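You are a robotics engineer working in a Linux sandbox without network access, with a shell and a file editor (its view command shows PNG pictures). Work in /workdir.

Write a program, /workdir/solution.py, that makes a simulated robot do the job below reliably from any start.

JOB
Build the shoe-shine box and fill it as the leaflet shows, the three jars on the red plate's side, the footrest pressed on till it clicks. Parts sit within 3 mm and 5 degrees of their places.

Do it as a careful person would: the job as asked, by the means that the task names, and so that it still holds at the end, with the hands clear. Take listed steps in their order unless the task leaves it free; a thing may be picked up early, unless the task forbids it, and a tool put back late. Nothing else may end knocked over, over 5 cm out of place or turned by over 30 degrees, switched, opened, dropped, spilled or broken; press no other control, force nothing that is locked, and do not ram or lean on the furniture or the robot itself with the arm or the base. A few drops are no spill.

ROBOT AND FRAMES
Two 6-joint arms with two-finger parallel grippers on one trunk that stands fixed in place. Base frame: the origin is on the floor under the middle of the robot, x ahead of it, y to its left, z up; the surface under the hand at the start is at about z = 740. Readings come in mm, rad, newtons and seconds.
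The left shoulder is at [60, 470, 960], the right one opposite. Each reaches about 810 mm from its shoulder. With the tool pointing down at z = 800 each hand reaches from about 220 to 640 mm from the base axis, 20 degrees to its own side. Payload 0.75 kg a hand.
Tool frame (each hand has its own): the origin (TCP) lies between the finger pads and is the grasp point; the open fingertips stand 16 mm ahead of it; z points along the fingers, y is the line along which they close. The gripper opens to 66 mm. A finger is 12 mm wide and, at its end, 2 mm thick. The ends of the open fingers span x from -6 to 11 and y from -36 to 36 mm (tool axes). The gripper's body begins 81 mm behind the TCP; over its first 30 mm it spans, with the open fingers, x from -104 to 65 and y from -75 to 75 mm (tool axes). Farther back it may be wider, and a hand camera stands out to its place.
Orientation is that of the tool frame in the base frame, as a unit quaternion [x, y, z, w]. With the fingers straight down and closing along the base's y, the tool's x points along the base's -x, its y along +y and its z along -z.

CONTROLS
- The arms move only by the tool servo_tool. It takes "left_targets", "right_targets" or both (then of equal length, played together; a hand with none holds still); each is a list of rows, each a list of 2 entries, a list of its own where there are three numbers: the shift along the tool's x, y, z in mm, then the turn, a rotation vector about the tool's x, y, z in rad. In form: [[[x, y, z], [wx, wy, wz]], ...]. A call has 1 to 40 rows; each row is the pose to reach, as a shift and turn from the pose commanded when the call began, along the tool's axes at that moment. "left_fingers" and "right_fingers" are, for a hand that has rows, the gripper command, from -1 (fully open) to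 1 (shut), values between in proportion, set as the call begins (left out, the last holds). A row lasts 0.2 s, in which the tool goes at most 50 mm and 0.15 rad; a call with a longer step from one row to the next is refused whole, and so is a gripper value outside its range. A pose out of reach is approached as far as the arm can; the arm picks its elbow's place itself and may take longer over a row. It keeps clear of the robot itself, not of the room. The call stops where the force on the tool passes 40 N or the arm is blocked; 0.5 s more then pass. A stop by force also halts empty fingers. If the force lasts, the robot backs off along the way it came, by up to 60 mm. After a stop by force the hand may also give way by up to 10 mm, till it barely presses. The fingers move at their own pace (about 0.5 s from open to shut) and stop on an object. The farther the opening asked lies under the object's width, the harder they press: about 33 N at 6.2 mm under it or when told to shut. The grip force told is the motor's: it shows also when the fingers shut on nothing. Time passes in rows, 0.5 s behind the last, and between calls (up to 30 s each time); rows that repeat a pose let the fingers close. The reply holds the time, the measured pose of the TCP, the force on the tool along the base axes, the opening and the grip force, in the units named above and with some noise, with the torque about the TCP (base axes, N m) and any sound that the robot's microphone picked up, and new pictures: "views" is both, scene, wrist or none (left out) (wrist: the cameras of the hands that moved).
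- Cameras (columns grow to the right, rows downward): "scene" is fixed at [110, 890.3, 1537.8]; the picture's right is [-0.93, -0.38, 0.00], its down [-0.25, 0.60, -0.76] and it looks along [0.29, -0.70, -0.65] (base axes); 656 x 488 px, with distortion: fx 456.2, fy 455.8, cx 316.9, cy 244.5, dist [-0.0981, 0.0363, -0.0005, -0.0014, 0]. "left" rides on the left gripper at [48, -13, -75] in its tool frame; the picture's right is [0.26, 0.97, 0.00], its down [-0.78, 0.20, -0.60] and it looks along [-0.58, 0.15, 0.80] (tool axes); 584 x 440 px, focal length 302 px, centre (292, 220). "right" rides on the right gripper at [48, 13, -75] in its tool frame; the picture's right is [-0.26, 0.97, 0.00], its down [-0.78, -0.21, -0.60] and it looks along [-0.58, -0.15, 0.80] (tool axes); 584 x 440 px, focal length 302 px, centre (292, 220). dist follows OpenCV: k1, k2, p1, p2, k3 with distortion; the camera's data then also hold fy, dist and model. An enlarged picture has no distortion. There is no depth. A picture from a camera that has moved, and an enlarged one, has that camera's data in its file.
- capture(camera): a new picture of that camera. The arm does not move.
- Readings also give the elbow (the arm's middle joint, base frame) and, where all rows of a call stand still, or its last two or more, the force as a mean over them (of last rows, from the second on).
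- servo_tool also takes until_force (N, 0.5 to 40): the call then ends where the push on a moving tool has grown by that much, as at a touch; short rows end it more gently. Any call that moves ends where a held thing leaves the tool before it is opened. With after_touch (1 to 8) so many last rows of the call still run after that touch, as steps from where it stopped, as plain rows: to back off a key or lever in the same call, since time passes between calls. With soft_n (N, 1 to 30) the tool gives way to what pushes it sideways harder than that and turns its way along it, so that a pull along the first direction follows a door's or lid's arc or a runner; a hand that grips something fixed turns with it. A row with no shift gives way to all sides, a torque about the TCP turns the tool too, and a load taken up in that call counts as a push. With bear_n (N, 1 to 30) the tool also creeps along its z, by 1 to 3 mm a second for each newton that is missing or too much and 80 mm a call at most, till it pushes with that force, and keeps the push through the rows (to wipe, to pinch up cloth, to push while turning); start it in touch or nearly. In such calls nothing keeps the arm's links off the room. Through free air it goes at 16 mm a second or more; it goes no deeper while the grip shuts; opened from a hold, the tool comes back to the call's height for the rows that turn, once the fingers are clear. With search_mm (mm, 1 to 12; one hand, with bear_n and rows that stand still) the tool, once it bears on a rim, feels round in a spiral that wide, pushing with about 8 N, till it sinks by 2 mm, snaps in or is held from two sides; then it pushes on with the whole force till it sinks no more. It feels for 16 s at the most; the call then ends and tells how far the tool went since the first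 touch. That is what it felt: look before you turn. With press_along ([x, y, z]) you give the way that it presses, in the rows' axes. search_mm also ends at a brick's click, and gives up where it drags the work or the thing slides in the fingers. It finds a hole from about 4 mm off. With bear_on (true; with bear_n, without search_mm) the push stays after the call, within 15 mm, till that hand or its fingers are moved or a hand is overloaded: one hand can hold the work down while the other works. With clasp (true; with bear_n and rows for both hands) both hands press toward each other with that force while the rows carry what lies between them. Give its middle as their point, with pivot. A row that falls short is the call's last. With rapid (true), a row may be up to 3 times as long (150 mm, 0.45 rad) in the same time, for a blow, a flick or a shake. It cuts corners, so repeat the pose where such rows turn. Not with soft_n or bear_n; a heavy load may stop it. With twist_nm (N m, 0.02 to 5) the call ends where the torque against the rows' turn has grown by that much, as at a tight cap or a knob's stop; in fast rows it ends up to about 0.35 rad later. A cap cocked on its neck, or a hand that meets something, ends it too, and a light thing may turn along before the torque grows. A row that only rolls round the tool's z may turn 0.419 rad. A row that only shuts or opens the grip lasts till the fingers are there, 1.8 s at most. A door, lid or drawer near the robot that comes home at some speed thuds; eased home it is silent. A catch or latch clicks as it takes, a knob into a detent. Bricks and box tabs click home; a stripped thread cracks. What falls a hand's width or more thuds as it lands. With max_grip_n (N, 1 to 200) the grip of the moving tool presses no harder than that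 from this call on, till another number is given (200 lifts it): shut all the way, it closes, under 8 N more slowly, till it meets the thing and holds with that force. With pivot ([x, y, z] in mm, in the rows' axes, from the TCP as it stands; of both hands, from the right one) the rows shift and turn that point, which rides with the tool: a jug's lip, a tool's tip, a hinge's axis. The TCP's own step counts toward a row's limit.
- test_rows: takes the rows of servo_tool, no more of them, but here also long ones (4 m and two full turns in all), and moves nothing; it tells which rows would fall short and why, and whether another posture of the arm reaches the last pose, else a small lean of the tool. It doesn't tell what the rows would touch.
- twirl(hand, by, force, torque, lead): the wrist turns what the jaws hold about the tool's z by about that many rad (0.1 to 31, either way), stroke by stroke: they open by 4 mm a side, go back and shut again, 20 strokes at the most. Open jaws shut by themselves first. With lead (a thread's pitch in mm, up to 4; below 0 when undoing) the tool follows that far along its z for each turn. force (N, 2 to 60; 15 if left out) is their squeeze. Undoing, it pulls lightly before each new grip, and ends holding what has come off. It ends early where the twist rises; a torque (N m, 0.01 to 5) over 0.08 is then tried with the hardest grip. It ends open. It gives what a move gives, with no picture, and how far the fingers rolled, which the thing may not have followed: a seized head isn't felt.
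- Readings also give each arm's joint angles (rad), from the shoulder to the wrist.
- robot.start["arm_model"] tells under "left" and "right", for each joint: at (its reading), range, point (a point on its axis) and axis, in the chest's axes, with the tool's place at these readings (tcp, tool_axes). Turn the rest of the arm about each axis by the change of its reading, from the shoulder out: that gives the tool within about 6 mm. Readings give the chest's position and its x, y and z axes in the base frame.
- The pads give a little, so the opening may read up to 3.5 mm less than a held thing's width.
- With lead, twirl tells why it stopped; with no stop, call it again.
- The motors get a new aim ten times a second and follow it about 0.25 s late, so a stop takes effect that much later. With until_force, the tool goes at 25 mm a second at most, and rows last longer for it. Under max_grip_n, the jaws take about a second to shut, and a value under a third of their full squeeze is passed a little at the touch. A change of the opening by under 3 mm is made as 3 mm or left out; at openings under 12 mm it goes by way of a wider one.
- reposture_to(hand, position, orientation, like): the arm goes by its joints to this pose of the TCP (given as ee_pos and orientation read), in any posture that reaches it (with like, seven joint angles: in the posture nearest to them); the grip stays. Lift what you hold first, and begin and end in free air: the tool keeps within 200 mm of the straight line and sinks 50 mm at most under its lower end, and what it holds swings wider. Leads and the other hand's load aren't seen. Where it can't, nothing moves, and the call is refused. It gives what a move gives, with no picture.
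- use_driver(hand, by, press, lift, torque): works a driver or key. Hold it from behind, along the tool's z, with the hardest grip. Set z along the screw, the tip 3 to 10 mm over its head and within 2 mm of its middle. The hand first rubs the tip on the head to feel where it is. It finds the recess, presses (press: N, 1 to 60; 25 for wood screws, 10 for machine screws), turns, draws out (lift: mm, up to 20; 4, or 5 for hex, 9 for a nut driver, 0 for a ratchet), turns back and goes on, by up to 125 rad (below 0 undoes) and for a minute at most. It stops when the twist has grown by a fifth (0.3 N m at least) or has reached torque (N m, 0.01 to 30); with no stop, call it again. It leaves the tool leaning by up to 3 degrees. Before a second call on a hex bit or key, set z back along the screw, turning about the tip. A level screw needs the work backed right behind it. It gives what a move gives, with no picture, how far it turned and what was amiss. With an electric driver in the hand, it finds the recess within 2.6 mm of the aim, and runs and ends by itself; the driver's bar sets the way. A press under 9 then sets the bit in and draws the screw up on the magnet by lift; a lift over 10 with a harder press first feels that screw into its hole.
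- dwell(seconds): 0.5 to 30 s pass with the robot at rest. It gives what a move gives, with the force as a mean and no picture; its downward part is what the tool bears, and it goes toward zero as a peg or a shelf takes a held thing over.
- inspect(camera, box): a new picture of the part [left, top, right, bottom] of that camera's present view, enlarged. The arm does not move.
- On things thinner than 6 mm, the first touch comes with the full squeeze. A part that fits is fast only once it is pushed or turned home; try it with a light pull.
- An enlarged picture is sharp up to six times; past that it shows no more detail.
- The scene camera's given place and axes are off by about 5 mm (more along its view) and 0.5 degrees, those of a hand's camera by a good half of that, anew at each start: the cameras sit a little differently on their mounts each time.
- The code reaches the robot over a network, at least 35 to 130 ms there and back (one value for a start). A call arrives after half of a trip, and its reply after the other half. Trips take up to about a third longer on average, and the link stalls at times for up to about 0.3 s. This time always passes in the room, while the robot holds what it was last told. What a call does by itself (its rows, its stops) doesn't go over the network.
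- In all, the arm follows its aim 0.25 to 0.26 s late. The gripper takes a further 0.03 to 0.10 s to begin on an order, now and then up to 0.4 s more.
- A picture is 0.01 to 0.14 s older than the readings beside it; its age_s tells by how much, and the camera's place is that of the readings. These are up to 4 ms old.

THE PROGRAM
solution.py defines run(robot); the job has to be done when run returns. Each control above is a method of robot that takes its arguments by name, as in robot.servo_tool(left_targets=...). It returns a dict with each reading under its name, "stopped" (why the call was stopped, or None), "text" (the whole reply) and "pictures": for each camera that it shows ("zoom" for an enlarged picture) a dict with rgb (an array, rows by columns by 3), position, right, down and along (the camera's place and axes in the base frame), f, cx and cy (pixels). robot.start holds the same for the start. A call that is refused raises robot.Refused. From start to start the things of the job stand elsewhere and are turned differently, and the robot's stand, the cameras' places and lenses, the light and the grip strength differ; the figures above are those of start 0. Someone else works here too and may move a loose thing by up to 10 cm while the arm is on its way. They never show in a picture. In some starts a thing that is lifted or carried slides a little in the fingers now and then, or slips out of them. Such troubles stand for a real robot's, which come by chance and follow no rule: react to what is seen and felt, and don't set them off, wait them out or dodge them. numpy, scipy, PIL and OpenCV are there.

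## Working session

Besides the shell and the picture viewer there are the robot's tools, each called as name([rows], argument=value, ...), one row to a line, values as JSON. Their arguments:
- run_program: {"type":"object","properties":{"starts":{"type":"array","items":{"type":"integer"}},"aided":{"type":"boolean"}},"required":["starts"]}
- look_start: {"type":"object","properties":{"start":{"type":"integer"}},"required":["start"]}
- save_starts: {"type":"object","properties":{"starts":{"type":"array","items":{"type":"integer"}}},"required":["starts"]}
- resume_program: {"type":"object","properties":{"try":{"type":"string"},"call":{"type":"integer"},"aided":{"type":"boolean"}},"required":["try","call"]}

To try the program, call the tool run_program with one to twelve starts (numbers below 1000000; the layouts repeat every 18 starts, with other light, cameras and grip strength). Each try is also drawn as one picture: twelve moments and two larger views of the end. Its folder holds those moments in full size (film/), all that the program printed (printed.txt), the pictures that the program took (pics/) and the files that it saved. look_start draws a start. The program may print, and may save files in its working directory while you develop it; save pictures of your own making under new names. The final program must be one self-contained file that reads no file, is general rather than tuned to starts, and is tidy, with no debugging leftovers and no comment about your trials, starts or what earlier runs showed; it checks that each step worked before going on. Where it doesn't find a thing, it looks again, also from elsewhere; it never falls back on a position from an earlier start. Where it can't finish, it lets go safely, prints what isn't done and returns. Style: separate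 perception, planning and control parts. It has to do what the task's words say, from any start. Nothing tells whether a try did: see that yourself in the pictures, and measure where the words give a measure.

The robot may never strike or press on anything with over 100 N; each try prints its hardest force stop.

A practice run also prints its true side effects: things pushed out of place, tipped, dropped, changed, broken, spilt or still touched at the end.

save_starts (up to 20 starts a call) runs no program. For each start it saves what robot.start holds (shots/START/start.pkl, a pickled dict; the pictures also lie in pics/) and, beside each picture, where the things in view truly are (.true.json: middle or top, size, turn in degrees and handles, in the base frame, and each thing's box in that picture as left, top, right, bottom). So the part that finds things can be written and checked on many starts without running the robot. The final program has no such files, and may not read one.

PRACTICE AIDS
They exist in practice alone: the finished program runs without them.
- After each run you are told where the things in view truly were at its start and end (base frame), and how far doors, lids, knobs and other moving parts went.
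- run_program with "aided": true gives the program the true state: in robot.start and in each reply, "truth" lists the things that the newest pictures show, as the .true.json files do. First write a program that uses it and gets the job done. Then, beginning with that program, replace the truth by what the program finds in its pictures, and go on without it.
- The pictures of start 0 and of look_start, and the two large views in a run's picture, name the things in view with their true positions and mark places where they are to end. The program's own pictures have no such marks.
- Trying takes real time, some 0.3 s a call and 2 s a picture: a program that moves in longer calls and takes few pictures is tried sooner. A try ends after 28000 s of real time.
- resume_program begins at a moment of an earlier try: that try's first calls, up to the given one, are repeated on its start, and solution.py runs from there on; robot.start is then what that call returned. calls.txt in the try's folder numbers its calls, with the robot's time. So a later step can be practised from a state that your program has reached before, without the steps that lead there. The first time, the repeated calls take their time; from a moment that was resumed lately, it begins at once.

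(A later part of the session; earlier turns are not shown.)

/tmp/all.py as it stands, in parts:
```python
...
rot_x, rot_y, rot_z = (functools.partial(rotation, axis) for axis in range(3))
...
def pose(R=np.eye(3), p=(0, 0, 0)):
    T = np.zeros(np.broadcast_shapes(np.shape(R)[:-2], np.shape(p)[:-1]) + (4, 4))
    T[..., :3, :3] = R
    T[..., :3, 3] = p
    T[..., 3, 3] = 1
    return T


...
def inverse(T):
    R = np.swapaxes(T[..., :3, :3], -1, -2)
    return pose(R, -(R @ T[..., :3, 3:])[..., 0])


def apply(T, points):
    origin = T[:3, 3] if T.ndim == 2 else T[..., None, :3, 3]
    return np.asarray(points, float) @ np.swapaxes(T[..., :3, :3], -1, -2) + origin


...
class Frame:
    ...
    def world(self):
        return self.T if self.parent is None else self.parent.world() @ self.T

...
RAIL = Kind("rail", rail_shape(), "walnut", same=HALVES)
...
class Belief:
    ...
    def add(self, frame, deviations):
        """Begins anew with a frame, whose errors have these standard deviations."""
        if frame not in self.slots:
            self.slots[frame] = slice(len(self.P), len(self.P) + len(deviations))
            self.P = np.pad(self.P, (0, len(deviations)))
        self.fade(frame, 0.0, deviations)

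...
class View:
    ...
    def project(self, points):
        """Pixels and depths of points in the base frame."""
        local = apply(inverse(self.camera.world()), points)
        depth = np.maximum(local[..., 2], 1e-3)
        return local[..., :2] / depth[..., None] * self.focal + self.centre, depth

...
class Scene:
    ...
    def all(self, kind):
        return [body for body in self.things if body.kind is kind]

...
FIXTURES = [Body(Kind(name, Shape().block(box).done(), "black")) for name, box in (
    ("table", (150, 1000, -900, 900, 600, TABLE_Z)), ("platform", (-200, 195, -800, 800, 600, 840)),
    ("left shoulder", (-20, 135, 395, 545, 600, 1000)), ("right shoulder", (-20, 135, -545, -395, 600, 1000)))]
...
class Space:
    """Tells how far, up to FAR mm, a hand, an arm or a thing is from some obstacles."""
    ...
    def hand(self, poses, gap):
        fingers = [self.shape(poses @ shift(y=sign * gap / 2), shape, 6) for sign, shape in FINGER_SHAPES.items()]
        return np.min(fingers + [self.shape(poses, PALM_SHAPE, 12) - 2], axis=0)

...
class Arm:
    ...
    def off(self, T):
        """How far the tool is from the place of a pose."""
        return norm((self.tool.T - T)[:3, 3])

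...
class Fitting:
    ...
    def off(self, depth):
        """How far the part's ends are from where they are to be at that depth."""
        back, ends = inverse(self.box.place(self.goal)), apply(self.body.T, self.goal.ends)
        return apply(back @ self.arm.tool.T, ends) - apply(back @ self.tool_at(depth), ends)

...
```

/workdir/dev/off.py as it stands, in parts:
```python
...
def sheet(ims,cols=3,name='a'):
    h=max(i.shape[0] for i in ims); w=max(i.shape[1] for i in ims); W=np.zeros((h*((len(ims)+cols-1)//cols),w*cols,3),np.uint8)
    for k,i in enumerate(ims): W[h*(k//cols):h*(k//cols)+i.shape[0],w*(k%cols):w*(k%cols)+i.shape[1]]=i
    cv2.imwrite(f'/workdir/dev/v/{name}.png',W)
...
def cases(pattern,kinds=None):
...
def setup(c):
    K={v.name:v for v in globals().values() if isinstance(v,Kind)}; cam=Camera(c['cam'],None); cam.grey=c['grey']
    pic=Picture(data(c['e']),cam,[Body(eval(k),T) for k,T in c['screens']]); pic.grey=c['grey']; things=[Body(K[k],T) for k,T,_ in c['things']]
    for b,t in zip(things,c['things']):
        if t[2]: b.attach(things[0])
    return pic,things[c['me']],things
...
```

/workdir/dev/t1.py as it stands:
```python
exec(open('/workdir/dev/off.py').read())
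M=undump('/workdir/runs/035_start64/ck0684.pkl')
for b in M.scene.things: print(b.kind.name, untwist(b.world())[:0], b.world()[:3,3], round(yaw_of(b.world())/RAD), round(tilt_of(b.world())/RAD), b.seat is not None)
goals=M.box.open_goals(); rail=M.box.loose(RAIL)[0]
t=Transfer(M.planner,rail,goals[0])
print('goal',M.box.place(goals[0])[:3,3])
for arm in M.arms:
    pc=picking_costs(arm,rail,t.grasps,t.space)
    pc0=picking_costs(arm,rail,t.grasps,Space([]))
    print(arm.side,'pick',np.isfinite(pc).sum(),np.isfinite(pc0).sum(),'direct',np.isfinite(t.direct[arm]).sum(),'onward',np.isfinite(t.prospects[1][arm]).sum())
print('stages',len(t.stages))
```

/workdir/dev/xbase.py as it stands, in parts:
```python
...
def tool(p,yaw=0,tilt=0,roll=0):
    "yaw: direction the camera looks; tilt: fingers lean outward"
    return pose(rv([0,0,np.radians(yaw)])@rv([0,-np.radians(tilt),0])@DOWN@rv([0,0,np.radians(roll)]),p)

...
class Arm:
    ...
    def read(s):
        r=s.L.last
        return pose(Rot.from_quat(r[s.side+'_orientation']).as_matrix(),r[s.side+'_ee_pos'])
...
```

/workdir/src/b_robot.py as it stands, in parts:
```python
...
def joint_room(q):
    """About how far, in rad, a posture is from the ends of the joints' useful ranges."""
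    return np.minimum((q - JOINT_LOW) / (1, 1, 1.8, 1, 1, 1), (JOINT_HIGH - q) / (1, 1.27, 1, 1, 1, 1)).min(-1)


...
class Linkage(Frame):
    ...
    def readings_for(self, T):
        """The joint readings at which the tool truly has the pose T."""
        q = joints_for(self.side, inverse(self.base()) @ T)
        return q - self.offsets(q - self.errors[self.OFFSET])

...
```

View /workdir/runs/035_start64/film.png

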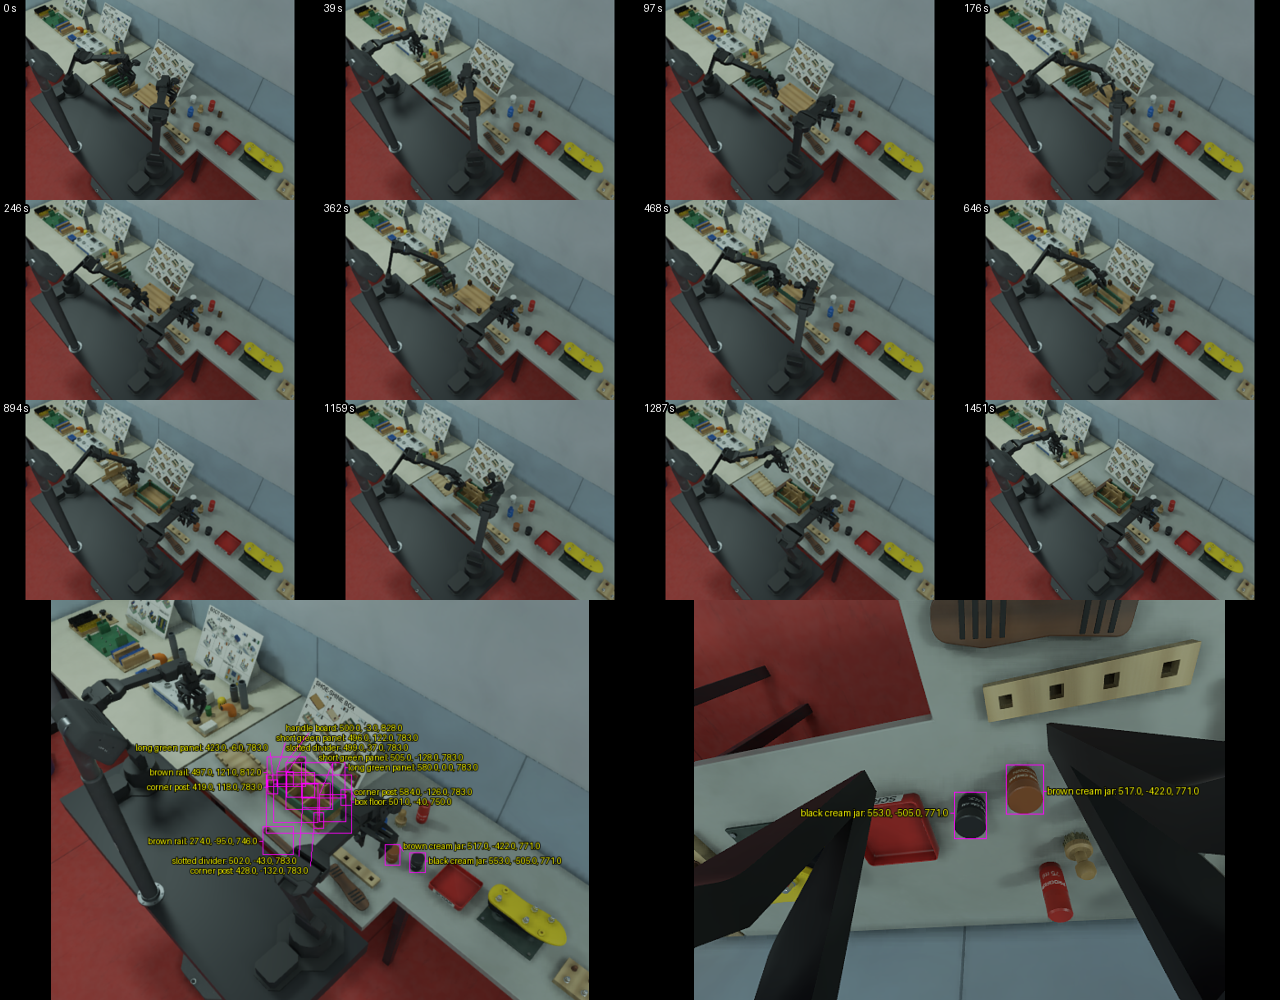

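```bash
cd /workdir; cat >> dev/t1.py <<'E'
arm=M.arms[1]
poses=(rail.world()@pose(rot_z(RAIL.same)))[:,None]@np.array([g.T for g in t.grasps]); poses=poses.reshape(-1,4,4)
jr=joint_room(arm.tool.readings_for(poses))
for k in np.flatnonzero((jr>0)&(poses[:,2,2]<-.25)):
    print(poses[k,:3,3],poses[k,:3,2],round(jr[k],2),[Space([f],()).hand(poses[k:k+1],41.)[0].round(1) for f in FIXTURES[:2]])
E
python3 dev/t1.py | tail -40; cat src/b_robot.py | sed -n 1,151p
```

```text
[ 269.24 -134.28  750.66] [ 0.01  0.87 -0.5 ] 0.34 [np.float64(-38.0), np.float64(-5.5)]
[ 269.24 -135.01  746.86] [ 0.01  0.97 -0.26] 0.24 [np.float64(-71.6), np.float64(-5.6)]
[ 269.4  -112.1   758.38] [-0.   -0.71 -0.71] 0.13 [np.float64(1.2), np.float64(-4.3)]
[ 269.44 -107.86  754.16] [-0.   -0.71 -0.71] 0.13 [np.float64(1.7), np.float64(-4.3)]
[ 269.38 -115.58  760.06] [-0.   -0.5  -0.87] 0.13 [np.float64(2.1), np.float64(-4.5)]
[ 269.42 -110.39  757.08] [-0.   -0.5  -0.87] 0.28 [np.float64(2.4), np.float64(-4.5)]
[ 269.35 -119.37  760.79] [-0.   -0.26 -0.97] 0.19 [np.float64(3.2), np.float64(-4.5)]
[ 269.39 -113.59  759.25] [-0.   -0.26 -0.97] 0.42 [np.float64(3.4), np.float64(-4.6)]
[ 269.14 -147.92  758.99] [ 0.  0. -1.] 0.37 [np.float64(3.0), np.float64(-5.0)]
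[ 269.18 -142.55  758.99] [ 0.  0. -1.] 0.45 [np.float64(3.0), np.float64(-5.1)]
[ 269.11 -151.19  757.85] [ 0.    0.26 -0.97] 0.15 [np.float64(2.0), np.float64(-5.2)]
[ 269.15 -146.01  759.24] [ 0.    0.26 -0.97] 0.16 [np.float64(1.6), np.float64(-5.2)]
[ 269.09 -154.05  755.9 ] [ 0.    0.5  -0.87] 0.13 [np.float64(1.3), np.float64(-5.3)]
[ 269.13 -149.41  758.58] [ 0.    0.5  -0.87] 0.13 [np.float64(0.6), np.float64(-5.5)]
[ 269.08 -156.32  753.28] [ 0.01  0.71 -0.71] 0.31 [np.float64(0.9), np.float64(-5.6)]
[ 269.1  -152.53  757.07] [ 0.01  0.71 -0.71] 0.12 [np.float64(-0.1), np.float64(-5.6)]
[ 269.07 -157.83  750.16] [ 0.01  0.87 -0.5 ] 0.29 [np.float64(-38.5), np.float64(-5.7)]
[ 269.06 -158.48  746.75] [ 0.01  0.97 -0.26] 0.23 [np.float64(-71.7), np.float64(-5.7)]
[ 269.21 -137.94  757.08] [-0.   -0.71 -0.71] 0.12 [np.float64(-0.1), np.float64(-4.5)]
[ 269.24 -134.14  753.29] [-0.   -0.71 -0.71] 0.19 [np.float64(0.9), np.float64(-4.5)]
[ 269.19 -141.06  758.59] [-0.   -0.5  -0.87] 0.14 [np.float64(0.6), np.float64(-4.7)]
[ 269.22 -136.41  755.91] [-0.   -0.5  -0.87] 0.33 [np.float64(1.3), np.float64(-4.7)]
[ 269.16 -144.46  759.24] [-0.   -0.26 -0.97] 0.2 [np.float64(1.6), np.float64(-4.8)]
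[ 269.2  -139.28  757.86] [-0.   -0.26 -0.97] 0.46 [np.float64(2.0), np.float64(-4.8)]
[ 269.13 -148.23  760.49] [ 0.  0. -1.] 0.37 [np.float64(4.5), np.float64(-5.0)]
[ 269.18 -142.25  760.49] [ 0.  0. -1.] 0.46 [np.float64(4.5), np.float64(-5.1)]
[ 269.11 -151.88  759.22] [ 0.    0.26 -0.97] 0.15 [np.float64(3.4), np.float64(-5.2)]
[ 269.15 -146.1   760.77] [ 0.    0.26 -0.97] 0.16 [np.float64(3.2), np.float64(-5.2)]
[ 269.08 -155.07  757.04] [ 0.    0.5  -0.87] 0.13 [np.float64(2.4), np.float64(-5.3)]
[ 269.12 -149.9   760.04] [ 0.    0.5  -0.87] 0.13 [np.float64(2.0), np.float64(-5.4)]
[ 269.07 -157.6   754.12] [ 0.01  0.71 -0.71] 0.3 [np.float64(1.7), np.float64(-5.6)]
[ 269.1  -153.37  758.35] [ 0.01  0.71 -0.71] 0.12 [np.float64(1.2), np.float64(-5.6)]
[ 269.06 -159.28  750.64] [ 0.01  0.87 -0.5 ] 0.29 [np.float64(-38.0), np.float64(-5.7)]
[ 269.05 -160.01  746.84] [ 0.01  0.97 -0.26] 0.23 [np.float64(-71.6), np.float64(-5.7)]
[ 269.22 -137.1   758.36] [-0.   -0.71 -0.71] 0.12 [np.float64(1.2), np.float64(-4.5)]
[ 269.25 -132.86  754.14] [-0.   -0.71 -0.71] 0.18 [np.float64(1.7), np.float64(-4.5)]
[ 269.19 -140.58  760.04] [-0.   -0.5  -0.87] 0.14 [np.float64(2.1), np.float64(-4.7)]
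[ 269.23 -135.39  757.06] [-0.   -0.5  -0.87] 0.33 [np.float64(2.4), np.float64(-4.7)]
[ 269.16 -144.37  760.77] [-0.   -0.26 -0.97] 0.2 [np.float64(3.2), np.float64(-4.7)]
[ 269.21 -138.59  759.23] [-0.   -0.26 -0.97] 0.46 [np.float64(3.4), np.float64(-4.8)]


# ======================================================================================
# The robot's build
# ======================================================================================

SIDES = ("left", "right")
SHOULDER = {"left": vec(60, 470, 960), "right": vec(60, -470, 960)}
HANDED = {"left": -1.0, "right": 1.0}
ELBOW_OFFSET, FOREARM, HAND_LENGTH = vec(60, 0, 300), 300.0, 199.8
JOINT_AXES = (2, 1, 1, 0, 1, 0)
JOINT_LOW = vec(-0.9, -1.7, 0.26, -2.9, 0.2, -2.95)
JOINT_HIGH = vec(2.2, 1.208, 2.7, 2.9, 2.1, 2.95)
FLANGE = pose(rot_y(np.pi / 2), (HAND_LENGTH, 0, 0))
FINGERS_DOWN = np.diag([-1.0, 1.0, -1.0])
FINGER_TIP = vec(3.3, 0, 16)
FULL_GAP = 66.0
CAMERA_MOUNT = {"left": pose(rot_exp(vec(-31.2, -24.0, 72.42) * RAD), (48.3, -13, -74.8)),
                "right": pose(rot_exp(vec(-25.7, -33.42, 100.8) * RAD), (48.3, 13, -74.8))}
FOCAL, PICTURE_SIZE = 302.1, vec(584, 440)


def joint_frames(side, q):
    """The frames behind the six joints and, last, the tool's; q may hold many postures."""
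    q = np.asarray(q, float)
    places = (SHOULDER[side], (0, 0, 0), ELBOW_OFFSET, (FOREARM, 0, 0), (0, 0, 0), (0, 0, 0))
    frames = [np.eye(4)]
    for k, (axis, place) in enumerate(zip(JOINT_AXES, places)):
        angle = q[..., k] * (1 if axis == 1 else HANDED[side]) - (k == 2) * np.pi / 2
        frames.append(frames[-1] @ pose(rotation(axis, angle), place))
    return frames[1:] + [frames[-1] @ FLANGE]


def tool_pose(side, q):
    return joint_frames(side, q)[-1]


def joint_motions(side, q):
    """The tool's motion (shift at the base's origin, turn) for each joint, as columns."""
    return np.array([adjoint(T)[:, 3 + axis] * (1 if axis == 1 else HANDED[side])
                     for T, axis in zip(joint_frames(side, q), JOINT_AXES)]).T


def joints_for(side, T):
    """The elbow-up postures for the tool poses T; out of reach, the elbow is straight."""
    upper = norm(ELBOW_OFFSET)
    bend = np.arctan2(ELBOW_OFFSET[0], ELBOW_OFFSET[2])
    wrist = T[..., :3, 3] - HAND_LENGTH * T[..., :3, 2] - SHOULDER[side]
    d = norm(wrist, -1)
    waist = np.arctan2(wrist[..., 1], wrist[..., 0])
    shoulder = (np.arccos(wrist[..., 2] / d) - bend
                - np.arccos(np.clip((upper ** 2 + d ** 2 - FOREARM ** 2) / (2 * upper * d), -1, 1)))
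    elbow = np.pi + bend - np.arccos(np.clip((upper ** 2 + FOREARM ** 2 - d ** 2) / (2 * upper * FOREARM), -1, 1))
    M = rot_y(np.pi / 2 - shoulder - elbow) @ rot_z(-waist) @ T[..., :3, :3] @ FLANGE[:3, :3].T
    g = HANDED[side]
    return np.stack([g * waist, shoulder, elbow, g * np.arctan2(M[..., 1, 0], -M[..., 2, 0]),
                     np.arccos(np.clip(M[..., 0, 0], -1, 1)), g * np.arctan2(M[..., 0, 1], M[..., 0, 2])], -1)


def joint_room(q):
    """About how far, in rad, a posture is from the ends of the joints' useful ranges."""
    return np.minimum((q - JOINT_LOW) / (1, 1, 1.8, 1, 1, 1), (JOINT_HIGH - q) / (1, 1.27, 1, 1, 1, 1)).min(-1)


def weight_torques(q):
    """What the arm's own weight puts on each joint, in N m."""
    _, shoulder, elbow, roll, pitch, _ = np.moveaxis(q, -1, 0)
    sin, cos = np.sin(shoulder + elbow), np.cos(shoulder + elbow)
    hand = 90 * (sin * np.cos(pitch) + cos * np.cos(roll) * np.sin(pitch))
    forearm = hand + 1.5 * FOREARM * sin
    upper = forearm + 2.5 * (ELBOW_OFFSET[0] * np.cos(shoulder) + ELBOW_OFFSET[2] * np.sin(shoulder))
    wrist = 90 * (sin * np.cos(roll) * np.cos(pitch) + cos * np.sin(pitch))
    return 0.008 * np.stack([0 * hand, upper, forearm, -90 * sin * np.sin(roll) * np.sin(pitch), wrist, 0 * hand], -1)


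def tool_turn(heading, lean):
    """The tool's axes with the fingers down and leaning forward, toward the compass `heading`."""
    return rot_z(heading) @ rot_y(-np.asarray(lean)) @ FINGERS_DOWN


def finger_shape(sign):
    """One finger, with the inner face of its tip at y = 0."""
    def section(z, x0, x1, y0, y1):
        return np.array([(x0, y0, z), (x1, y0, z), (x1, y1, z), (x0, y1, z)]) * (1, sign, 1)

    tip, middle = section(16, -1.54, 8.25, 0, 2.16), section(-25, -15.57, 16.89, 3.72, 18.86)
    root = section(-60, -28, 28, 6.9, 30)
    shape = Shape().line(tip[0], tip[1])
    for k in (0, 2):
        shape.line(tip[k], middle[k] + 0.3 * (middle[k] - tip[k]), middle[k] - middle.mean(0))
    shape.solid(np.r_[tip, middle]).solid(np.r_[middle, root])
    return shape.solid(np.r_[root, section(-80, -18, 23, 6.9, 30)]).done()


FINGER_SHAPES = {sign: finger_shape(sign) for sign in (-1, 1)}
PALM_SHAPE = (Shape().block((-16, 28, -77, 77, -105, -76)).block((28, 66, -36, 36, -108, -74))
              .block((-112, -38, -28, 28, -145, -101)).block((-38, 38, -36, 36, -235, -100)).done())
FOREARM_SHAPE = Shape().block((-35, FOREARM, -36, 36, -28, 28)).done()
UPPER_ARM_SHAPE = Shape().block((-30, 30, -45, 45, 0, 330)).block((-30, 90, -45, 45, 270, 330)).done()


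class Linkage(Frame):
    """Where a tool truly is: its reading, corrected for the errors of the arm's build.

    The errors are the joints' offsets, their sag under the arm's weight, a rest that changes
    as the arm moves, and the shoulder's own place.
    """

    OFFSET, SAG, REST, BASE = slice(0, 6), slice(6, 12), slice(12, 18), slice(18, 24)
    REST_SPREAD = vec(0.04, 0.04, 0.05, 0.07, 0.07, 0.07) * RAD
    SPREAD = np.r_[np.full(6, 1.5 * RAD), vec(0, 0.001, 0.002, 0.004, 0.004, 0), REST_SPREAD,
                   spread(3, 3, 3, 0.2, 0.2, 0.01)]

    def __init__(self, side):
        super().__init__()
        self.side = side
        self.errors = np.zeros(len(self.SPREAD))
        self.q = np.zeros(6)

    def offsets(self, q):
        e = self.errors
        return e[self.OFFSET] + e[self.SAG] * weight_torques(q) + e[self.REST]

    def base(self):
        return pose(p=SHOULDER[self.side]) @ twist(self.errors[self.BASE]) @ pose(p=-SHOULDER[self.side])

    def true_pose(self, q):
        return self.base() @ tool_pose(self.side, q + self.offsets(q))

    def readings_for(self, T):
        """The joint readings at which the tool truly has the pose T."""
        q = joints_for(self.side, inverse(self.base()) @ T)
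        return q - self.offsets(q - self.errors[self.OFFSET])

    def note(self, q, belief):
        """Takes new joint readings; the rest of the error fades with the way gone."""
        kept, fresh = np.ones(len(self.errors)), np.zeros(len(self.errors))
        kept[self.REST] = np.exp(-norm(q - self.q))
        fresh[self.REST] = self.REST_SPREAD * np.sqrt(1 - kept[self.REST] ** 2)
        belief.fade(self, kept, fresh)
        self.q = q
        self.correct(self.errors * (kept - 1))

    def motions(self):
        joints = adjoint(self.base()) @ joint_motions(self.side, self.q + self.offsets(self.q))
        return np.c_[joints, joints * weight_torques(self.q), joints,
                     adjoint(pose(p=SHOULDER[self.side]))]

    def correct(self, errors):
        self.errors = self.errors + errors
        self.T = self.true_pose(self.q)
```

```bash
cd /workdir; cat > dev/t2.py <<'E'
exec(open('/workdir/dev/off.py').read())
ims=[];seen=set()
for c in cases('035_start64'):
    if c['n'] in seen or c['zoom']: continue
    seen.add(c['n'])
    T=c['cam']; ys=np.linspace(-450,450,60); P=np.c_[0*ys+200,ys,0*ys+835]
    L=apply(inverse(T),P); u=L[:,:2]/L[:,2:]*302+(292,220); ok=(L[:,2]>40)&(u>0).all(1)&(u<(584,440)).all(1)
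    if ok.sum()>14: ims.append((c,ok.sum()))
print([(c['n'],k,c['cam'][:3,3].round()) for c,k in ims][:30])
out=[]
for c,k in ims[::max(1,len(ims)//6)][:6]:
    pic,b,th=setup(c); im=(255*(pic.smooth.clip(0,255)/255.)**.5).astype(np.uint8)[:,:,::-1].copy()
    for (x,z),col in (((205,833),(0,255,0)),((195,840),(0,0,255))):
        ys=np.linspace(-450,450,46); P=np.c_[0*ys+x,ys,0*ys+z]; u,d=pic.project(P)
        for p,dd in zip(u,d):
            if dd>30 and abs(p).max()<2000: cv2.circle(im,tuple(p.round().astype(int)),1,col,-1)
    cv2.putText(im,str(c['n'])+str(c['cam'][:3,3].round()),(3,14),0,0.5,(255,255,255)); out.append(im)
sheet(out,3)
E
python3 dev/t2.py
```

```text
[(55, np.int64(28), array([387., -57., 947.])), (335, np.int64(22), array([455., 234., 881.])), (337, np.int64(18), array([455., 195., 845.])), (340, np.int64(15), array([456., 163., 812.])), (343, np.int64(16), array([457., 162., 852.])), (392, np.int64(15), array([518., 135., 938.]))]
```

View /workdir/dev/v/a.png

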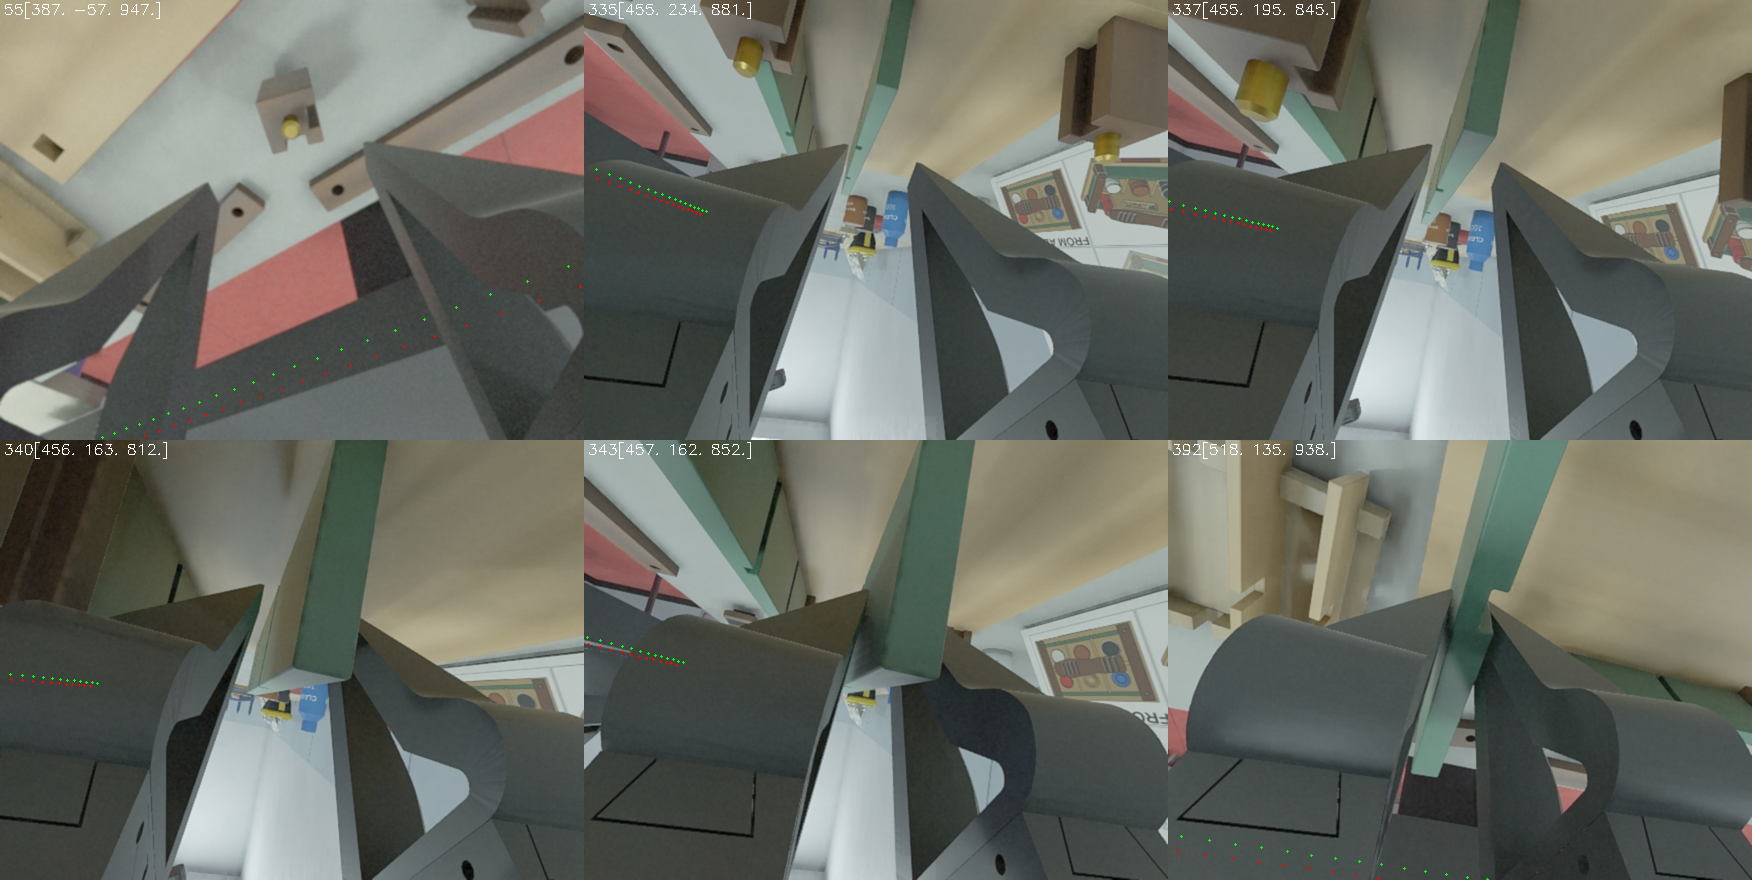

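```bash
cd /workdir; cat src/k_moves.py
```

```text
# ======================================================================================
# Control: going and looking
# ======================================================================================

SURVEY = {
    "left": ((400, 100, 1020, -25, -10), (400, 130, 950, -40, 15), (300, 100, 1020, -25, -10), (400, 100, 960, 0, -25),
             (500, 220, 1020, -75, -10), (350, 340, 1020, -25, -25), (400, 520, 1020, -25, -25),
             (400, 520, 960, 0, -25), (550, 400, 960, 75, -25), (400, 340, 1020, 0, -25), (330, 200, 980, 5, 30)),
    "right": ((350, -80, 1020, 0, -10), (400, -60, 950, 40, 15), (300, -80, 1020, 25, -10), (500, -130, 980, 75, 5),
              (350, -260, 1020, 25, -10), (300, -260, 1020, -10, -10), (450, -320, 1020, 0, -25),
              (550, -320, 1020, 75, -10), (600, -440, 960, 75, -10), (570, -500, 960, 40, -5),
              (350, -440, 960, 25, -25)),
}


def survey_postures(side):
    return np.array([joints_for(side, pose(tool_turn(heading * RAD, lean * RAD), place))
                     for *place, heading, lean in SURVEY[side]])


class Scout:
    """Moves the arms about the scene and keeps the scene up to date with their cameras."""

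    def __init__(self, robot):
        self.rig = Rig(robot)
        self.belief, self.arms = self.rig.belief, self.rig.arms
        self.scene = Scene(self.belief)
        self.planner = Planner(self.rig, self.scene)

    def try_go(self, arm, posture):
        for margin in (14.0, 7.0):
            path = self.planner.route(arm, posture, margin)
            if path is not None:
                return arm.follow(path)
        return False

    def go(self, arm, T, alone=True):
        """Takes the tool to a pose, moving the other arm out of the way if need be."""
        other, posture = self.rig.other(arm), arm.tool.readings_for(T)
        ways = np.linspace(arm.q, posture, 12)
        if alone and other.held is None and Space(other.bodies, ()).arm(arm, ways).min() < 20:
            self.park(other)
        if not (self.try_go(arm, posture) or self.try_go(arm, posture)):
            raise Setback(f"the {arm.side} arm finds no way")

    def park(self, arm):
        posture = joints_for(arm.side, pose(FINGERS_DOWN, (330, -HANDED[arm.side] * 450, 1030)))
        if norm(arm.q - posture) > 0.1:
            self.try_go(arm, posture)

    def look(self, arm, bodies, focus=None):
        """Takes a picture, enlarged round the points `focus` if given, and fits the bodies to it.

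        Gives the picture and those of the bodies that it showed.
        """
        picture = self.rig.picture(arm, None if focus is None else View(arm.camera, []).frame(focus))
        seen = [body for body in bodies if self.scene.see(body, picture, body.slack())]
        if self.scene.floor.misses > 2:
            raise Lost(self.scene.floor)
        return picture, seen

    def shoot(self, arm, postures):
        """Pictures, one after another, from those of some postures that the arm gets to."""
        if len(postures):
            self.park(self.rig.other(arm))
        for posture in postures:
            if self.try_go(arm, posture):
                arm.grip(FULL_GAP)
                yield self.rig.picture(arm)

    def fit_floor(self, arm, shots, anew):
        """Takes in the floor as it shows in some shots; gives the share of its edges that fit."""
        floor, fitting, expected = self.scene.floor, 0, 0
        for n, (q, picture) in enumerate(shots):
            arm.tool.note(q, self.belief)
            if anew and n == 0:
                self.scene.locate_floor([picture])
            match = self.scene.see(floor, picture, least=0.5)
            fitting += match.support * match.count if match else 0
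            expected += match.count if match else len(Edges(picture, floor, self.scene.things, floor))
        return fitting / (expected + 40)

    def calibrate(self, arm, shots, floor_known):
        """Learns an arm's errors from the floor in its shots, each a posture and a picture.

        One false match would mislead all later ones, so it begins with different shots till they agree.
        """
        now, before, best = arm.q, self.belief.save(), (0.25, self.belief.save())
        for anew, first in itertools.product((False, True)[not floor_known:], range(min(len(shots), 4))):
            self.belief.restore(before)
            agreement = self.fit_floor(arm, shots[first:] + shots[:first], anew)
            say('calibrate', arm.side, anew, first, '%.2f' % agreement)
            if agreement > best[0] + 0.1 * (anew and floor_known):
                best = agreement, self.belief.save()
            if agreement > 0.6:
                break
        self.belief.restore(best[1])
        for q, picture in shots:
            arm.tool.note(q, self.belief)
            self.scene.see(self.scene.floor, picture, least=0.55)
            picture.keep(self.belief)
        arm.tool.note(now, self.belief)

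    def survey_shots(self, arm):
        return [(arm.q, picture) for picture in self.shoot(arm, survey_postures(arm.side))]

    def survey(self):
        """Finds the arms' errors and all the things on the table."""
        pictures = []
        for arm in self.arms:
            shots = self.survey_shots(arm)
            arm.camera.grey = table_tint([picture for _, picture in shots])
            for _, picture in shots:
                picture.relight(arm.camera.grey)
            for (_, picture), finger in itertools.product(shots[:2], arm.fingers.values()):
                self.scene.see(finger, picture, least=0.45)
            self.calibrate(arm, shots, floor_known=bool(pictures))
            pictures += [picture for _, picture in shots]
        self.scene.find_kit(pictures)
        self.scene.floor.misses = 0
        for picture in pictures:
            self.belief.remove(picture.camera)
        return pictures

    def collect(self, postures):
        """Pictures to keep, from the postures `postures(arm)` of each free arm."""
        return [picture.keep(self.belief) for arm in self.arms if arm.held is None
                for picture in self.shoot(arm, postures(arm))]

    def search(self, place, hints, thorough=False):
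        """Checks the things round a place and looks for the missing ones: there, then all over the table."""
        scene, pictures = self.scene, self.collect(lambda arm: self.planner.overviews(arm, place))
        scene.review(pictures)
        dump((self, pictures), 'search%d.pkl' % REC.n)
        if not thorough:
            scene.find_strays(pictures, (place[:2] - 170, place[:2] + 170), 0.4, hints)
        if thorough or scene.missing(NEEDED):
            more = self.collect(lambda arm: survey_postures(arm.side) + self.planner.rng.normal(size=6) * 0.05)
            scene.review(more)
            pictures += more
            dump((self, pictures), 'search%d.pkl' % REC.n)
            scene.find_strays(pictures, TABLE_AREA, 0.28, hints)
        say('searched', {k.name: n for k, n in scene.missing(NEEDED).items()}, [(b.kind.name, untwist(b.world())) for b in scene.things[-1:]])
        for picture in pictures:
            self.belief.remove(picture.camera)

    def find_plate(self):
        """Looks at the floor's near side, and turns its frame so that the red plate is at -y."""
        floor = self.scene.floor
        if floor.world()[0, 1] < 0:
            self.belief.turn(floor, pose(rot_z(np.pi)))
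        side = np.array([(x, -98, z) for x in np.linspace(-35, 35, 15) for z in (-5, -8, -11)])
        for arm, back in itertools.product(self.arms, (60, 30)):
            spot = apply(floor.world(), (0, -98, 0)) + (-back, -40 * HANDED[arm.side], 150)
            try:
                self.go(arm, pose(tool_turn(20 * RAD * HANDED[arm.side], 15 * RAD), spot))
            except Setback:
                continue
            if not self.look(arm, [floor])[1]:
                continue
            points = apply(floor.world(), side)
            picture, _ = self.look(arm, [], points)
            points = points[picture.shows(points, self.scene.things, floor)]
            if len(points) > 10:
                tints = picture.tint(picture.sample(picture.project(points[None])[0]))
                red, tan = (colour_share(colour, tints).mean() for colour in ("red", "tan"))
                if abs(red - tan) > 0.3:
                    self.belief.turn(floor, pose(rot_z(np.pi * (tan > red))))
                    return
        raise Lost(floor)


class Watch:
    """The free hand's camera, kept on a thing that the other hand brings to its `mates`."""

    def __init__(self, scout, holder, mates, points, last):
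        self.scout, self.holder, self.body, self.points = scout, holder, holder.held, points
        lookout = Lookout(scout.planner, holder, mates, points, last)
        self.arm, self.subjects, self.postures = lookout.arm, lookout.subjects, iter(lookout)
        self.arm.grip(FULL_GAP)

    def _shows_it(self):
        focus = np.r_[self.points, apply(self.body.world(), self.body.shape.spots)]
        return self.body in self.scout.look(self.arm, self.subjects, focus)[1]

    def look_anew(self, times=1):
        """Looks from further viewpoints, until so many have shown the thing."""
        for posture in itertools.islice(self.postures, times + 3):
            times -= self.scout.try_go(self.arm, posture) and self._shows_it()
            if not times:
                return True
        return self.body in self.scout.look(self.holder, self.subjects)[1]

    def look(self):
        """Looks again after a move that may have knocked the thing; tells whether it was seen."""
        if self.holder.held is self.body:
            self.scout.belief.loosen(self.body, swivel(self.body))
        elif not self.body.kind.round:
            self.scout.belief.loosen(self.body, wobble(self.body, 1.0))
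        return self._shows_it() or self.look_anew()


# ======================================================================================
# Control: taking, carrying and leaving things
# ======================================================================================

class Mover(Scout):
    def reaches(self, arm, T):
        posture = arm.tool.readings_for(T)
        return joint_room(posture) > 0 and Space(self.planner.standing()).arm(arm, posture[None])[0] > 8

    def sight_on(self, arm, body, grasp):
        """Brings the hand before a thing, looking at it on the way."""
        for back in (2.2 * BACK_OFF, BACK_OFF):
            stop = body.world() @ grasp.T @ shift(z=-back)
            if back > BACK_OFF and not self.reaches(arm, stop):
                continue
            self.go(arm, stop)
            picture, seen = self.look(arm, [body])
            if not seen and (back == BACK_OFF or in_sight(body, picture, self.scene.things)[1] > 0.3):
                raise Lost(body)
            if seen and norm((inverse(stop) @ body.world() @ grasp.T)[:2, 3]) > 12:
                raise Setback(f"the {body.kind.name} has moved")
            if seen and not self.scene.check_turn(body, picture):
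                raise Setback(f"the {body.kind.name} is turned otherwise")

    def close_in(self, arm, body, grasp):
        """Brings the open fingers round a thing: aims them just before it, then goes in straight."""
        backs = np.linspace(BACK_OFF, 0, 16)
        way, wide = body.world() @ grasp.T @ shift(z=-backs), min(FULL_GAP, grasp.opening + 10)
        roomy = Space([b for b in self.scene.things if b is not body]).hand(way[::3], wide).min() > 7
        before = backs[max(0, np.argmin(Space([body], ()).hand(way, 0) > 5) - 1)]
        arm.grip(wide if roomy else grasp.opening)
        self.sight_on(arm, body, grasp)
        unhindered = arm.reach(body.world() @ grasp.T @ shift(z=-before), 1.5)
        unhindered = unhindered and arm.glide(body.world() @ grasp.T, step=4)
        if unhindered:
            self.look(arm, [body])
        goal = body.world() @ grasp.T
        if not (unhindered and arm.reach(goal, 1.5, 2) and arm.reach(goal, 3.0) and arm.off(goal) < 6):
            self.withdraw(arm, arm.gap)
            raise Setback(f"the hand does not get round the {body.kind.name}")

    def take(self, arm, body, grasp):
        """Takes hold of a thing, which may be in the other hand."""
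        self.close_in(arm, body, grasp)
        opening = arm.gap
        arm.grip(0)
        if not max(2, 0.75 * grasp.width - 3) < arm.gap < grasp.width + 3.5:
            self.withdraw(arm, opening)
            raise Lost(body)
        self.belief.attach(body, arm.tool)
        self.belief.loosen(body, leeway(0.7, 1.5, 0.7, 1.5, 1.5, 2.5, at=grasp.T))
        arm.held = body
        if body.kind.round:
            self.belief.turn(body, pose(rot_z(np.arctan2(-body.T[1, 0], body.T[1, 1]))))

    def check_hold(self, arm):
        """Looks how the thing sits in the hand, where it may have slid down or swung round."""
        body, tool = arm.held, arm.tool.T
        picture, _ = self.look(arm, [self.scene.floor])
        down, pad = -unit(tool[2, :3] * (1, 0, 1)), shift(2.5, 0, 11)
        starts = [tool @ pad @ pose(rot_y(angle * RAD), slide * down) @ inverse(pad) @ body.T
                  for slide, angle in itertools.product((0, 11, 22), (0, -15, 15, -35, 35)) if slide or angle]
        if not self.scene.see(body, picture, body.slack(), starts):
            self.belief.loosen(body, swivel(body, 2))
        elif not self.scene.check_turn(body, picture):
            raise Setback(f"the {body.kind.name} is turned otherwise")

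    def pick(self, arm, body, grasp):
        self.park(self.rig.other(arm))
        self.take(arm, body, grasp)
        arm.glide(shift(z=40) @ arm.tool.T, free=False)
        self.check_hold(arm)

    def withdraw(self, arm, opening):
        arm.grip(opening)
        arm.glide(arm.tool.T @ shift(z=-BACK_OFF), free=False)

    def let_go(self, arm, support, pressing=True):
        """Leaves the held thing on its support (None: the table) and draws the hand back."""
        if pressing:
            arm.ease()
        body, arm.held = arm.held, None
        self.belief.attach(body, support)
        if body.kind.round and support is not None:
            self.scene.stand(body)
        else:
            body.put(righted(body) if body.kind.round and tilt_of(body.world()) < 0.3 else body.world())
            self.belief.loosen(body, leeway(0.7, 0.7, 0.5, 1, 1, 1))
        self.withdraw(arm, arm.gap + 14)

    def lift_clear(self, arm):
        """Raises a low hand straight up, as far as there is room above it."""
        apart = [b for b in self.planner.standing() if Space([b], ()).arm(arm, arm.q[None])[0] > 3]
        poses = shift(z=np.arange(5, 60, 5)) @ arm.tool.T
        free = np.logical_and.accumulate(Space(apart, ()).arm(arm, arm.tool.readings_for(poses)) > 2)
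        if arm.tool.T[2, 3] < TABLE_Z + 230 and free.any():
            arm.glide(poses[free][-1], free=False)

    def require_room(self, arm, place, rise):
        """Makes sure that the hand, as it holds its thing now, can leave it at a pose in the floor's frame."""
        places = self.scene.floor.world() @ place[None]
        if stop_costs(arm, places, [arm.grasp], rise, Space(self.planner.standing()), AT_LAST).min() == np.inf:
            raise Setback(f"the {arm.held.kind.name} has slid in the fingers")

    def bring(self, arm, place, rise, height, mates, points):
        """Carries the held thing to some height over a pose in the floor's frame; gives a watch on it."""
        body, floor = arm.held, self.scene.floor
        self.go(arm, self.tool_over(arm, place, height))
        self.check_hold(arm)
        self.require_room(arm, place, rise)
        watch = Watch(self, arm, mates, apply(floor.world(), points), self.tool_over(arm, place, 0))
        if not watch.look_anew():
            raise Setback(f"the {body.kind.name} cannot be made out in the hand")
        return watch

    def touch_down(self, arm, T, depths):
        """Lowers the tool to ever greater depths under a pose, until it stays behind."""
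        for depth in depths:
            if not arm.glide(shift(z=-depth) @ T, step=3, free=False) or arm.tool.T[2, 3] > T[2, 3] - depth + 2:
                break

    def tool_over(self, arm, place, height):
        """The tool's pose that holds its thing so high over a pose in the floor's frame."""
        return shift(z=height) @ self.scene.floor.world() @ place @ inverse(arm.held.T)

    def lower_over(self, arm, place, rise):
        """Brings the held thing down to just over a pose in the floor's frame; gives a watch on it."""
        watch = self.bring(arm, place, rise, rise + 12, [self.scene.floor], apply(place, [arm.held.shape.middle]))
        watch.look_anew()
        arm.glide(self.tool_over(arm, place, rise + 6), self.tool_over(arm, place, 7), step=5, free=False)
        watch.look()
        if (arm.tool.T - self.tool_over(arm, place, 0))[2, 3] > 16:
            raise Setback(f"the {arm.held.kind.name} does not go down")
        return watch

    def set_down(self, arm, place, rise):
        """Leaves the held thing at about a pose, given in the base frame."""
        place = inverse(self.scene.floor.world()) @ place
        self.lower_over(arm, place, rise)
        arm.glide(self.tool_over(arm, place, 4), step=3, free=False)
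        self.touch_down(arm, self.tool_over(arm, place, 0), (2, 5, 8, 11))
        self.let_go(arm, None)

    def stand_in(self, arm, place, rise):
        """Aims a round thing at its place from a hair above it, or above what holds it up, and lets it go.

        Gives a watch on it.
        """
        watch, height, heights = self.lower_over(arm, place, rise), 1.5, []
        for k in range(12):
            arm.glide(self.tool_over(arm, place, height), step=3)
            off = apply(inverse(self.scene.floor.world()), arm.held.world()[:3, 3]) - place[:3, 3]
            if norm(off[:2]) < 0.55 + 0.06 * k and off[2] < height + 1.3:
                break
            heights.append(off[2])
            if k > 1 and min(heights[-3:]) > height + 1.3:
                height = min(heights[-3:]) + 1.2
        say('stand', k, off, 'tilt %.1f' % (tilt_of(arm.held.world()) / RAD))
        self.let_go(arm, self.scene.floor, pressing=False)
        return watch

    def put_away(self, arm):
        """Sets the held thing down at a free spot or, failing that, on whatever lies below it."""
        try:
            stage = Transfer(self.planner, arm.held, None).best_stage(arm)[1]
            if stage is None:
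                raise Setback(f"there is no place for the {arm.held.kind.name}")
            self.set_down(arm, stage, STAGE_RISE)
        except Lost:
            raise
        except Setback:
            lowest = apply(arm.held.world(), np.vstack(arm.held.shape.corners))[:, 2].min()
            self.touch_down(arm, arm.tool.T, np.arange(6, lowest - TABLE_Z + 25, 6))
            self.let_go(arm, None)

    def hand_over(self, giver, grasp, meeting):
        body = giver.held
        self.go(giver, meeting)
        self.check_hold(giver)
        self.take(self.rig.other(giver), body, grasp)
        giver.held = None
        self.withdraw(giver, giver.gap + 14)
        self.check_hold(self.rig.other(giver))

    def move_aside(self, body, places):
        """Takes a thing and sets it down at one of some places, the first ones being better."""
        cost, arm, grasp, place = side_move(self.planner, body, places)
        if cost == np.inf:
            raise Setback(f"the {body.kind.name} cannot be moved aside")
        self.pick(arm, body, grasp)
        self.set_down(arm, place, 20)

    def click_home(self, body, spot):
        """Bears on a spot of a thing with the shut fingertips, ever harder, until a click is heard."""
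        floor = self.scene.floor
        arm, T = self.planner.presser(apply(body.world(), spot))
        T = inverse(floor.world()) @ T
        arm.grip(FULL_GAP)
        self.go(arm, shift(z=45) @ floor.world() @ T)
        if body not in self.look(arm, [floor, body])[1]:
            raise Lost(body)
        arm.grip(0)
        T = pose(floor.world()[:3, :3] @ T[:3, :3], apply(body.world(), spot)) @ pose(p=-FINGER_TIP)
        arm.reach(shift(z=6) @ T, 1.0)
        self.touch_down(arm, T, (0, 3, 6))
        for force in (8, 13, 18, 23, 28, 32, 36):
            if self.rig.clicked or norm((arm.tool.T - T)[:2, 3]) > 10 or not arm.push(apply(T, FINGER_TIP), -force * UP):
                break
            say('push', force, arm.force, (arm.tool.T - T)[:3, 3], arm.side, arm.q)
        arm.glide(shift(z=45) @ T, free=False)
        arm.grip(FULL_GAP)
        if not self.rig.clicked:
            raise Setback(f"the {body.kind.name} does not click")

    def hook_in(self, arm):
        """Puts the shut fingertips into a near hole of the floor; gives the tool's pose there."""
        floor, hook = self.scene.floor, self.planner.hook(arm)
        arm.grip(FULL_GAP / 2)
        self.go(arm, shift(z=40) @ floor.world() @ hook, alone=False)
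        if not self.look(arm, [floor])[1]:
            raise Lost(floor)
        arm.grip(0)
        for _ in range(5):
            arm.reach(shift(z=11) @ floor.world() @ hook, 1.5)
            arm.glide(floor.world() @ hook, step=3, free=False)
            if (arm.tool.T - floor.world() @ hook)[2, 3] < 3:
                return floor.world() @ hook
        raise Setback("the fingertips do not go into the floor's hole")

    def drag_floor(self, offset):
        """Draws the bare floor along with the shut fingertips in its two near holes."""
        floor, length, way = self.scene.floor, norm(offset), unit(offset)
        hooks = {arm: self.hook_in(arm) for arm in self.arms}
        for _ in range(int(length / 3) + 10):
            gone = min((arm.tool.T - hooks[arm])[:2, 3] @ way for arm in self.arms)
            if gone > length + 1:
                break
            for arm in self.arms:
                arm.strive(shift(*way * min(gone + 6, length + 5)) @ hooks[arm])
        say('drag', [(arm.tool.T - hooks[arm])[:3, 3] for arm in self.arms], [a.force for a in self.arms])
        for arm in self.arms:
            arm.relax()
        self.belief.loosen(floor, leeway(3, 3, 0.1, 0.05, 0.05, 1.5))
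        drawn = np.mean([(arm.tool.T - hooks[arm])[:2, 3] for arm in self.arms], axis=0) - 2 * way
        floor.put(shift(*drawn) @ floor.T)
        for arm in self.arms:
            arm.glide(shift(z=70) @ arm.tool.T, free=False)
            arm.grip(FULL_GAP)
        if not all([self.look(arm, [floor])[1] for arm in self.arms]):
            raise Lost(floor)
```

```bash
cd /workdir; cat > dev/t2.py <<'E'
exec(open('/workdir/dev/off.py').read())
ims=[];seen=set()
for c in cases('03[45]_start*'):
    if c['id'] in seen or c['zoom']: continue
    seen.add(c['id'])
    T=c['cam']; ys=np.linspace(-350,350,60); P=np.c_[0*ys+170,ys,0*ys+835]
    L=apply(inverse(T),P); u=L[:,:2]/L[:,2:]*302+(292,220); ok=(L[:,2]>40)&(u>0).all(1)&(u<(584,270)).all(1)
    if ok.sum()>7: ims.append((c,ok.sum()))
print([(c['id'],int(k),c['cam'][:3,3].round()) for c,k in ims][:12],len(ims))
out=[]
ims.sort(key=lambda a:(a[0]['cam'][2,3]-833)/(a[0]['cam'][0,3]-170))
for c,k in [ims[int(i)] for i in np.linspace(0,len(ims)-1,4)]:
    pic,b,th=setup(c); im=(255*(pic.smooth.clip(0,255)/255.)**.5).astype(np.uint8)[:,:,::-1].copy()
    for (x,z),col in (((205,833),(0,255,0)),((180,833),(0,0,255)),((155,833),(255,255,0))):
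        ys=np.linspace(-450,450,46); P=np.c_[0*ys+x,ys,0*ys+z]; u,d=pic.project(P)
        for p,dd in zip(u,d):
            if dd>30 and abs(p).max()<2000: cv2.circle(im,tuple(p.round().astype(int)),1,col,-1)
    cv2.putText(im,str(c['id'])+str(c['cam'][:3,3].round()),(3,14),0,0.5,(255,255,255)); out.append(im)
sheet(out,2)
E
python3 dev/t2.py
```

```text
[('56:872', 13, array([317., -15., 967.])), ('56:888', 21, array([ 350.,  -11., 1023.])), ('56:915', 13, array([ 563., -329.,  929.])), ('56:917', 8, array([ 561., -291.,  892.])), ('59:759', 30, array([298., -90., 880.])), ('59:800', 9, array([ 396., -485.,  951.])), ('59:917', 32, array([517., 317., 936.])), ('60:867', 14, array([307., -18., 982.])), ('60:883', 25, array([ 335.,   -7., 1020.])), ('61:730', 42, array([ 463., -548.,  917.])), ('61:732', 36, array([ 466., -517.,  875.])), ('61:737', 11, array([ 465., -489.,  839.]))] 44
```

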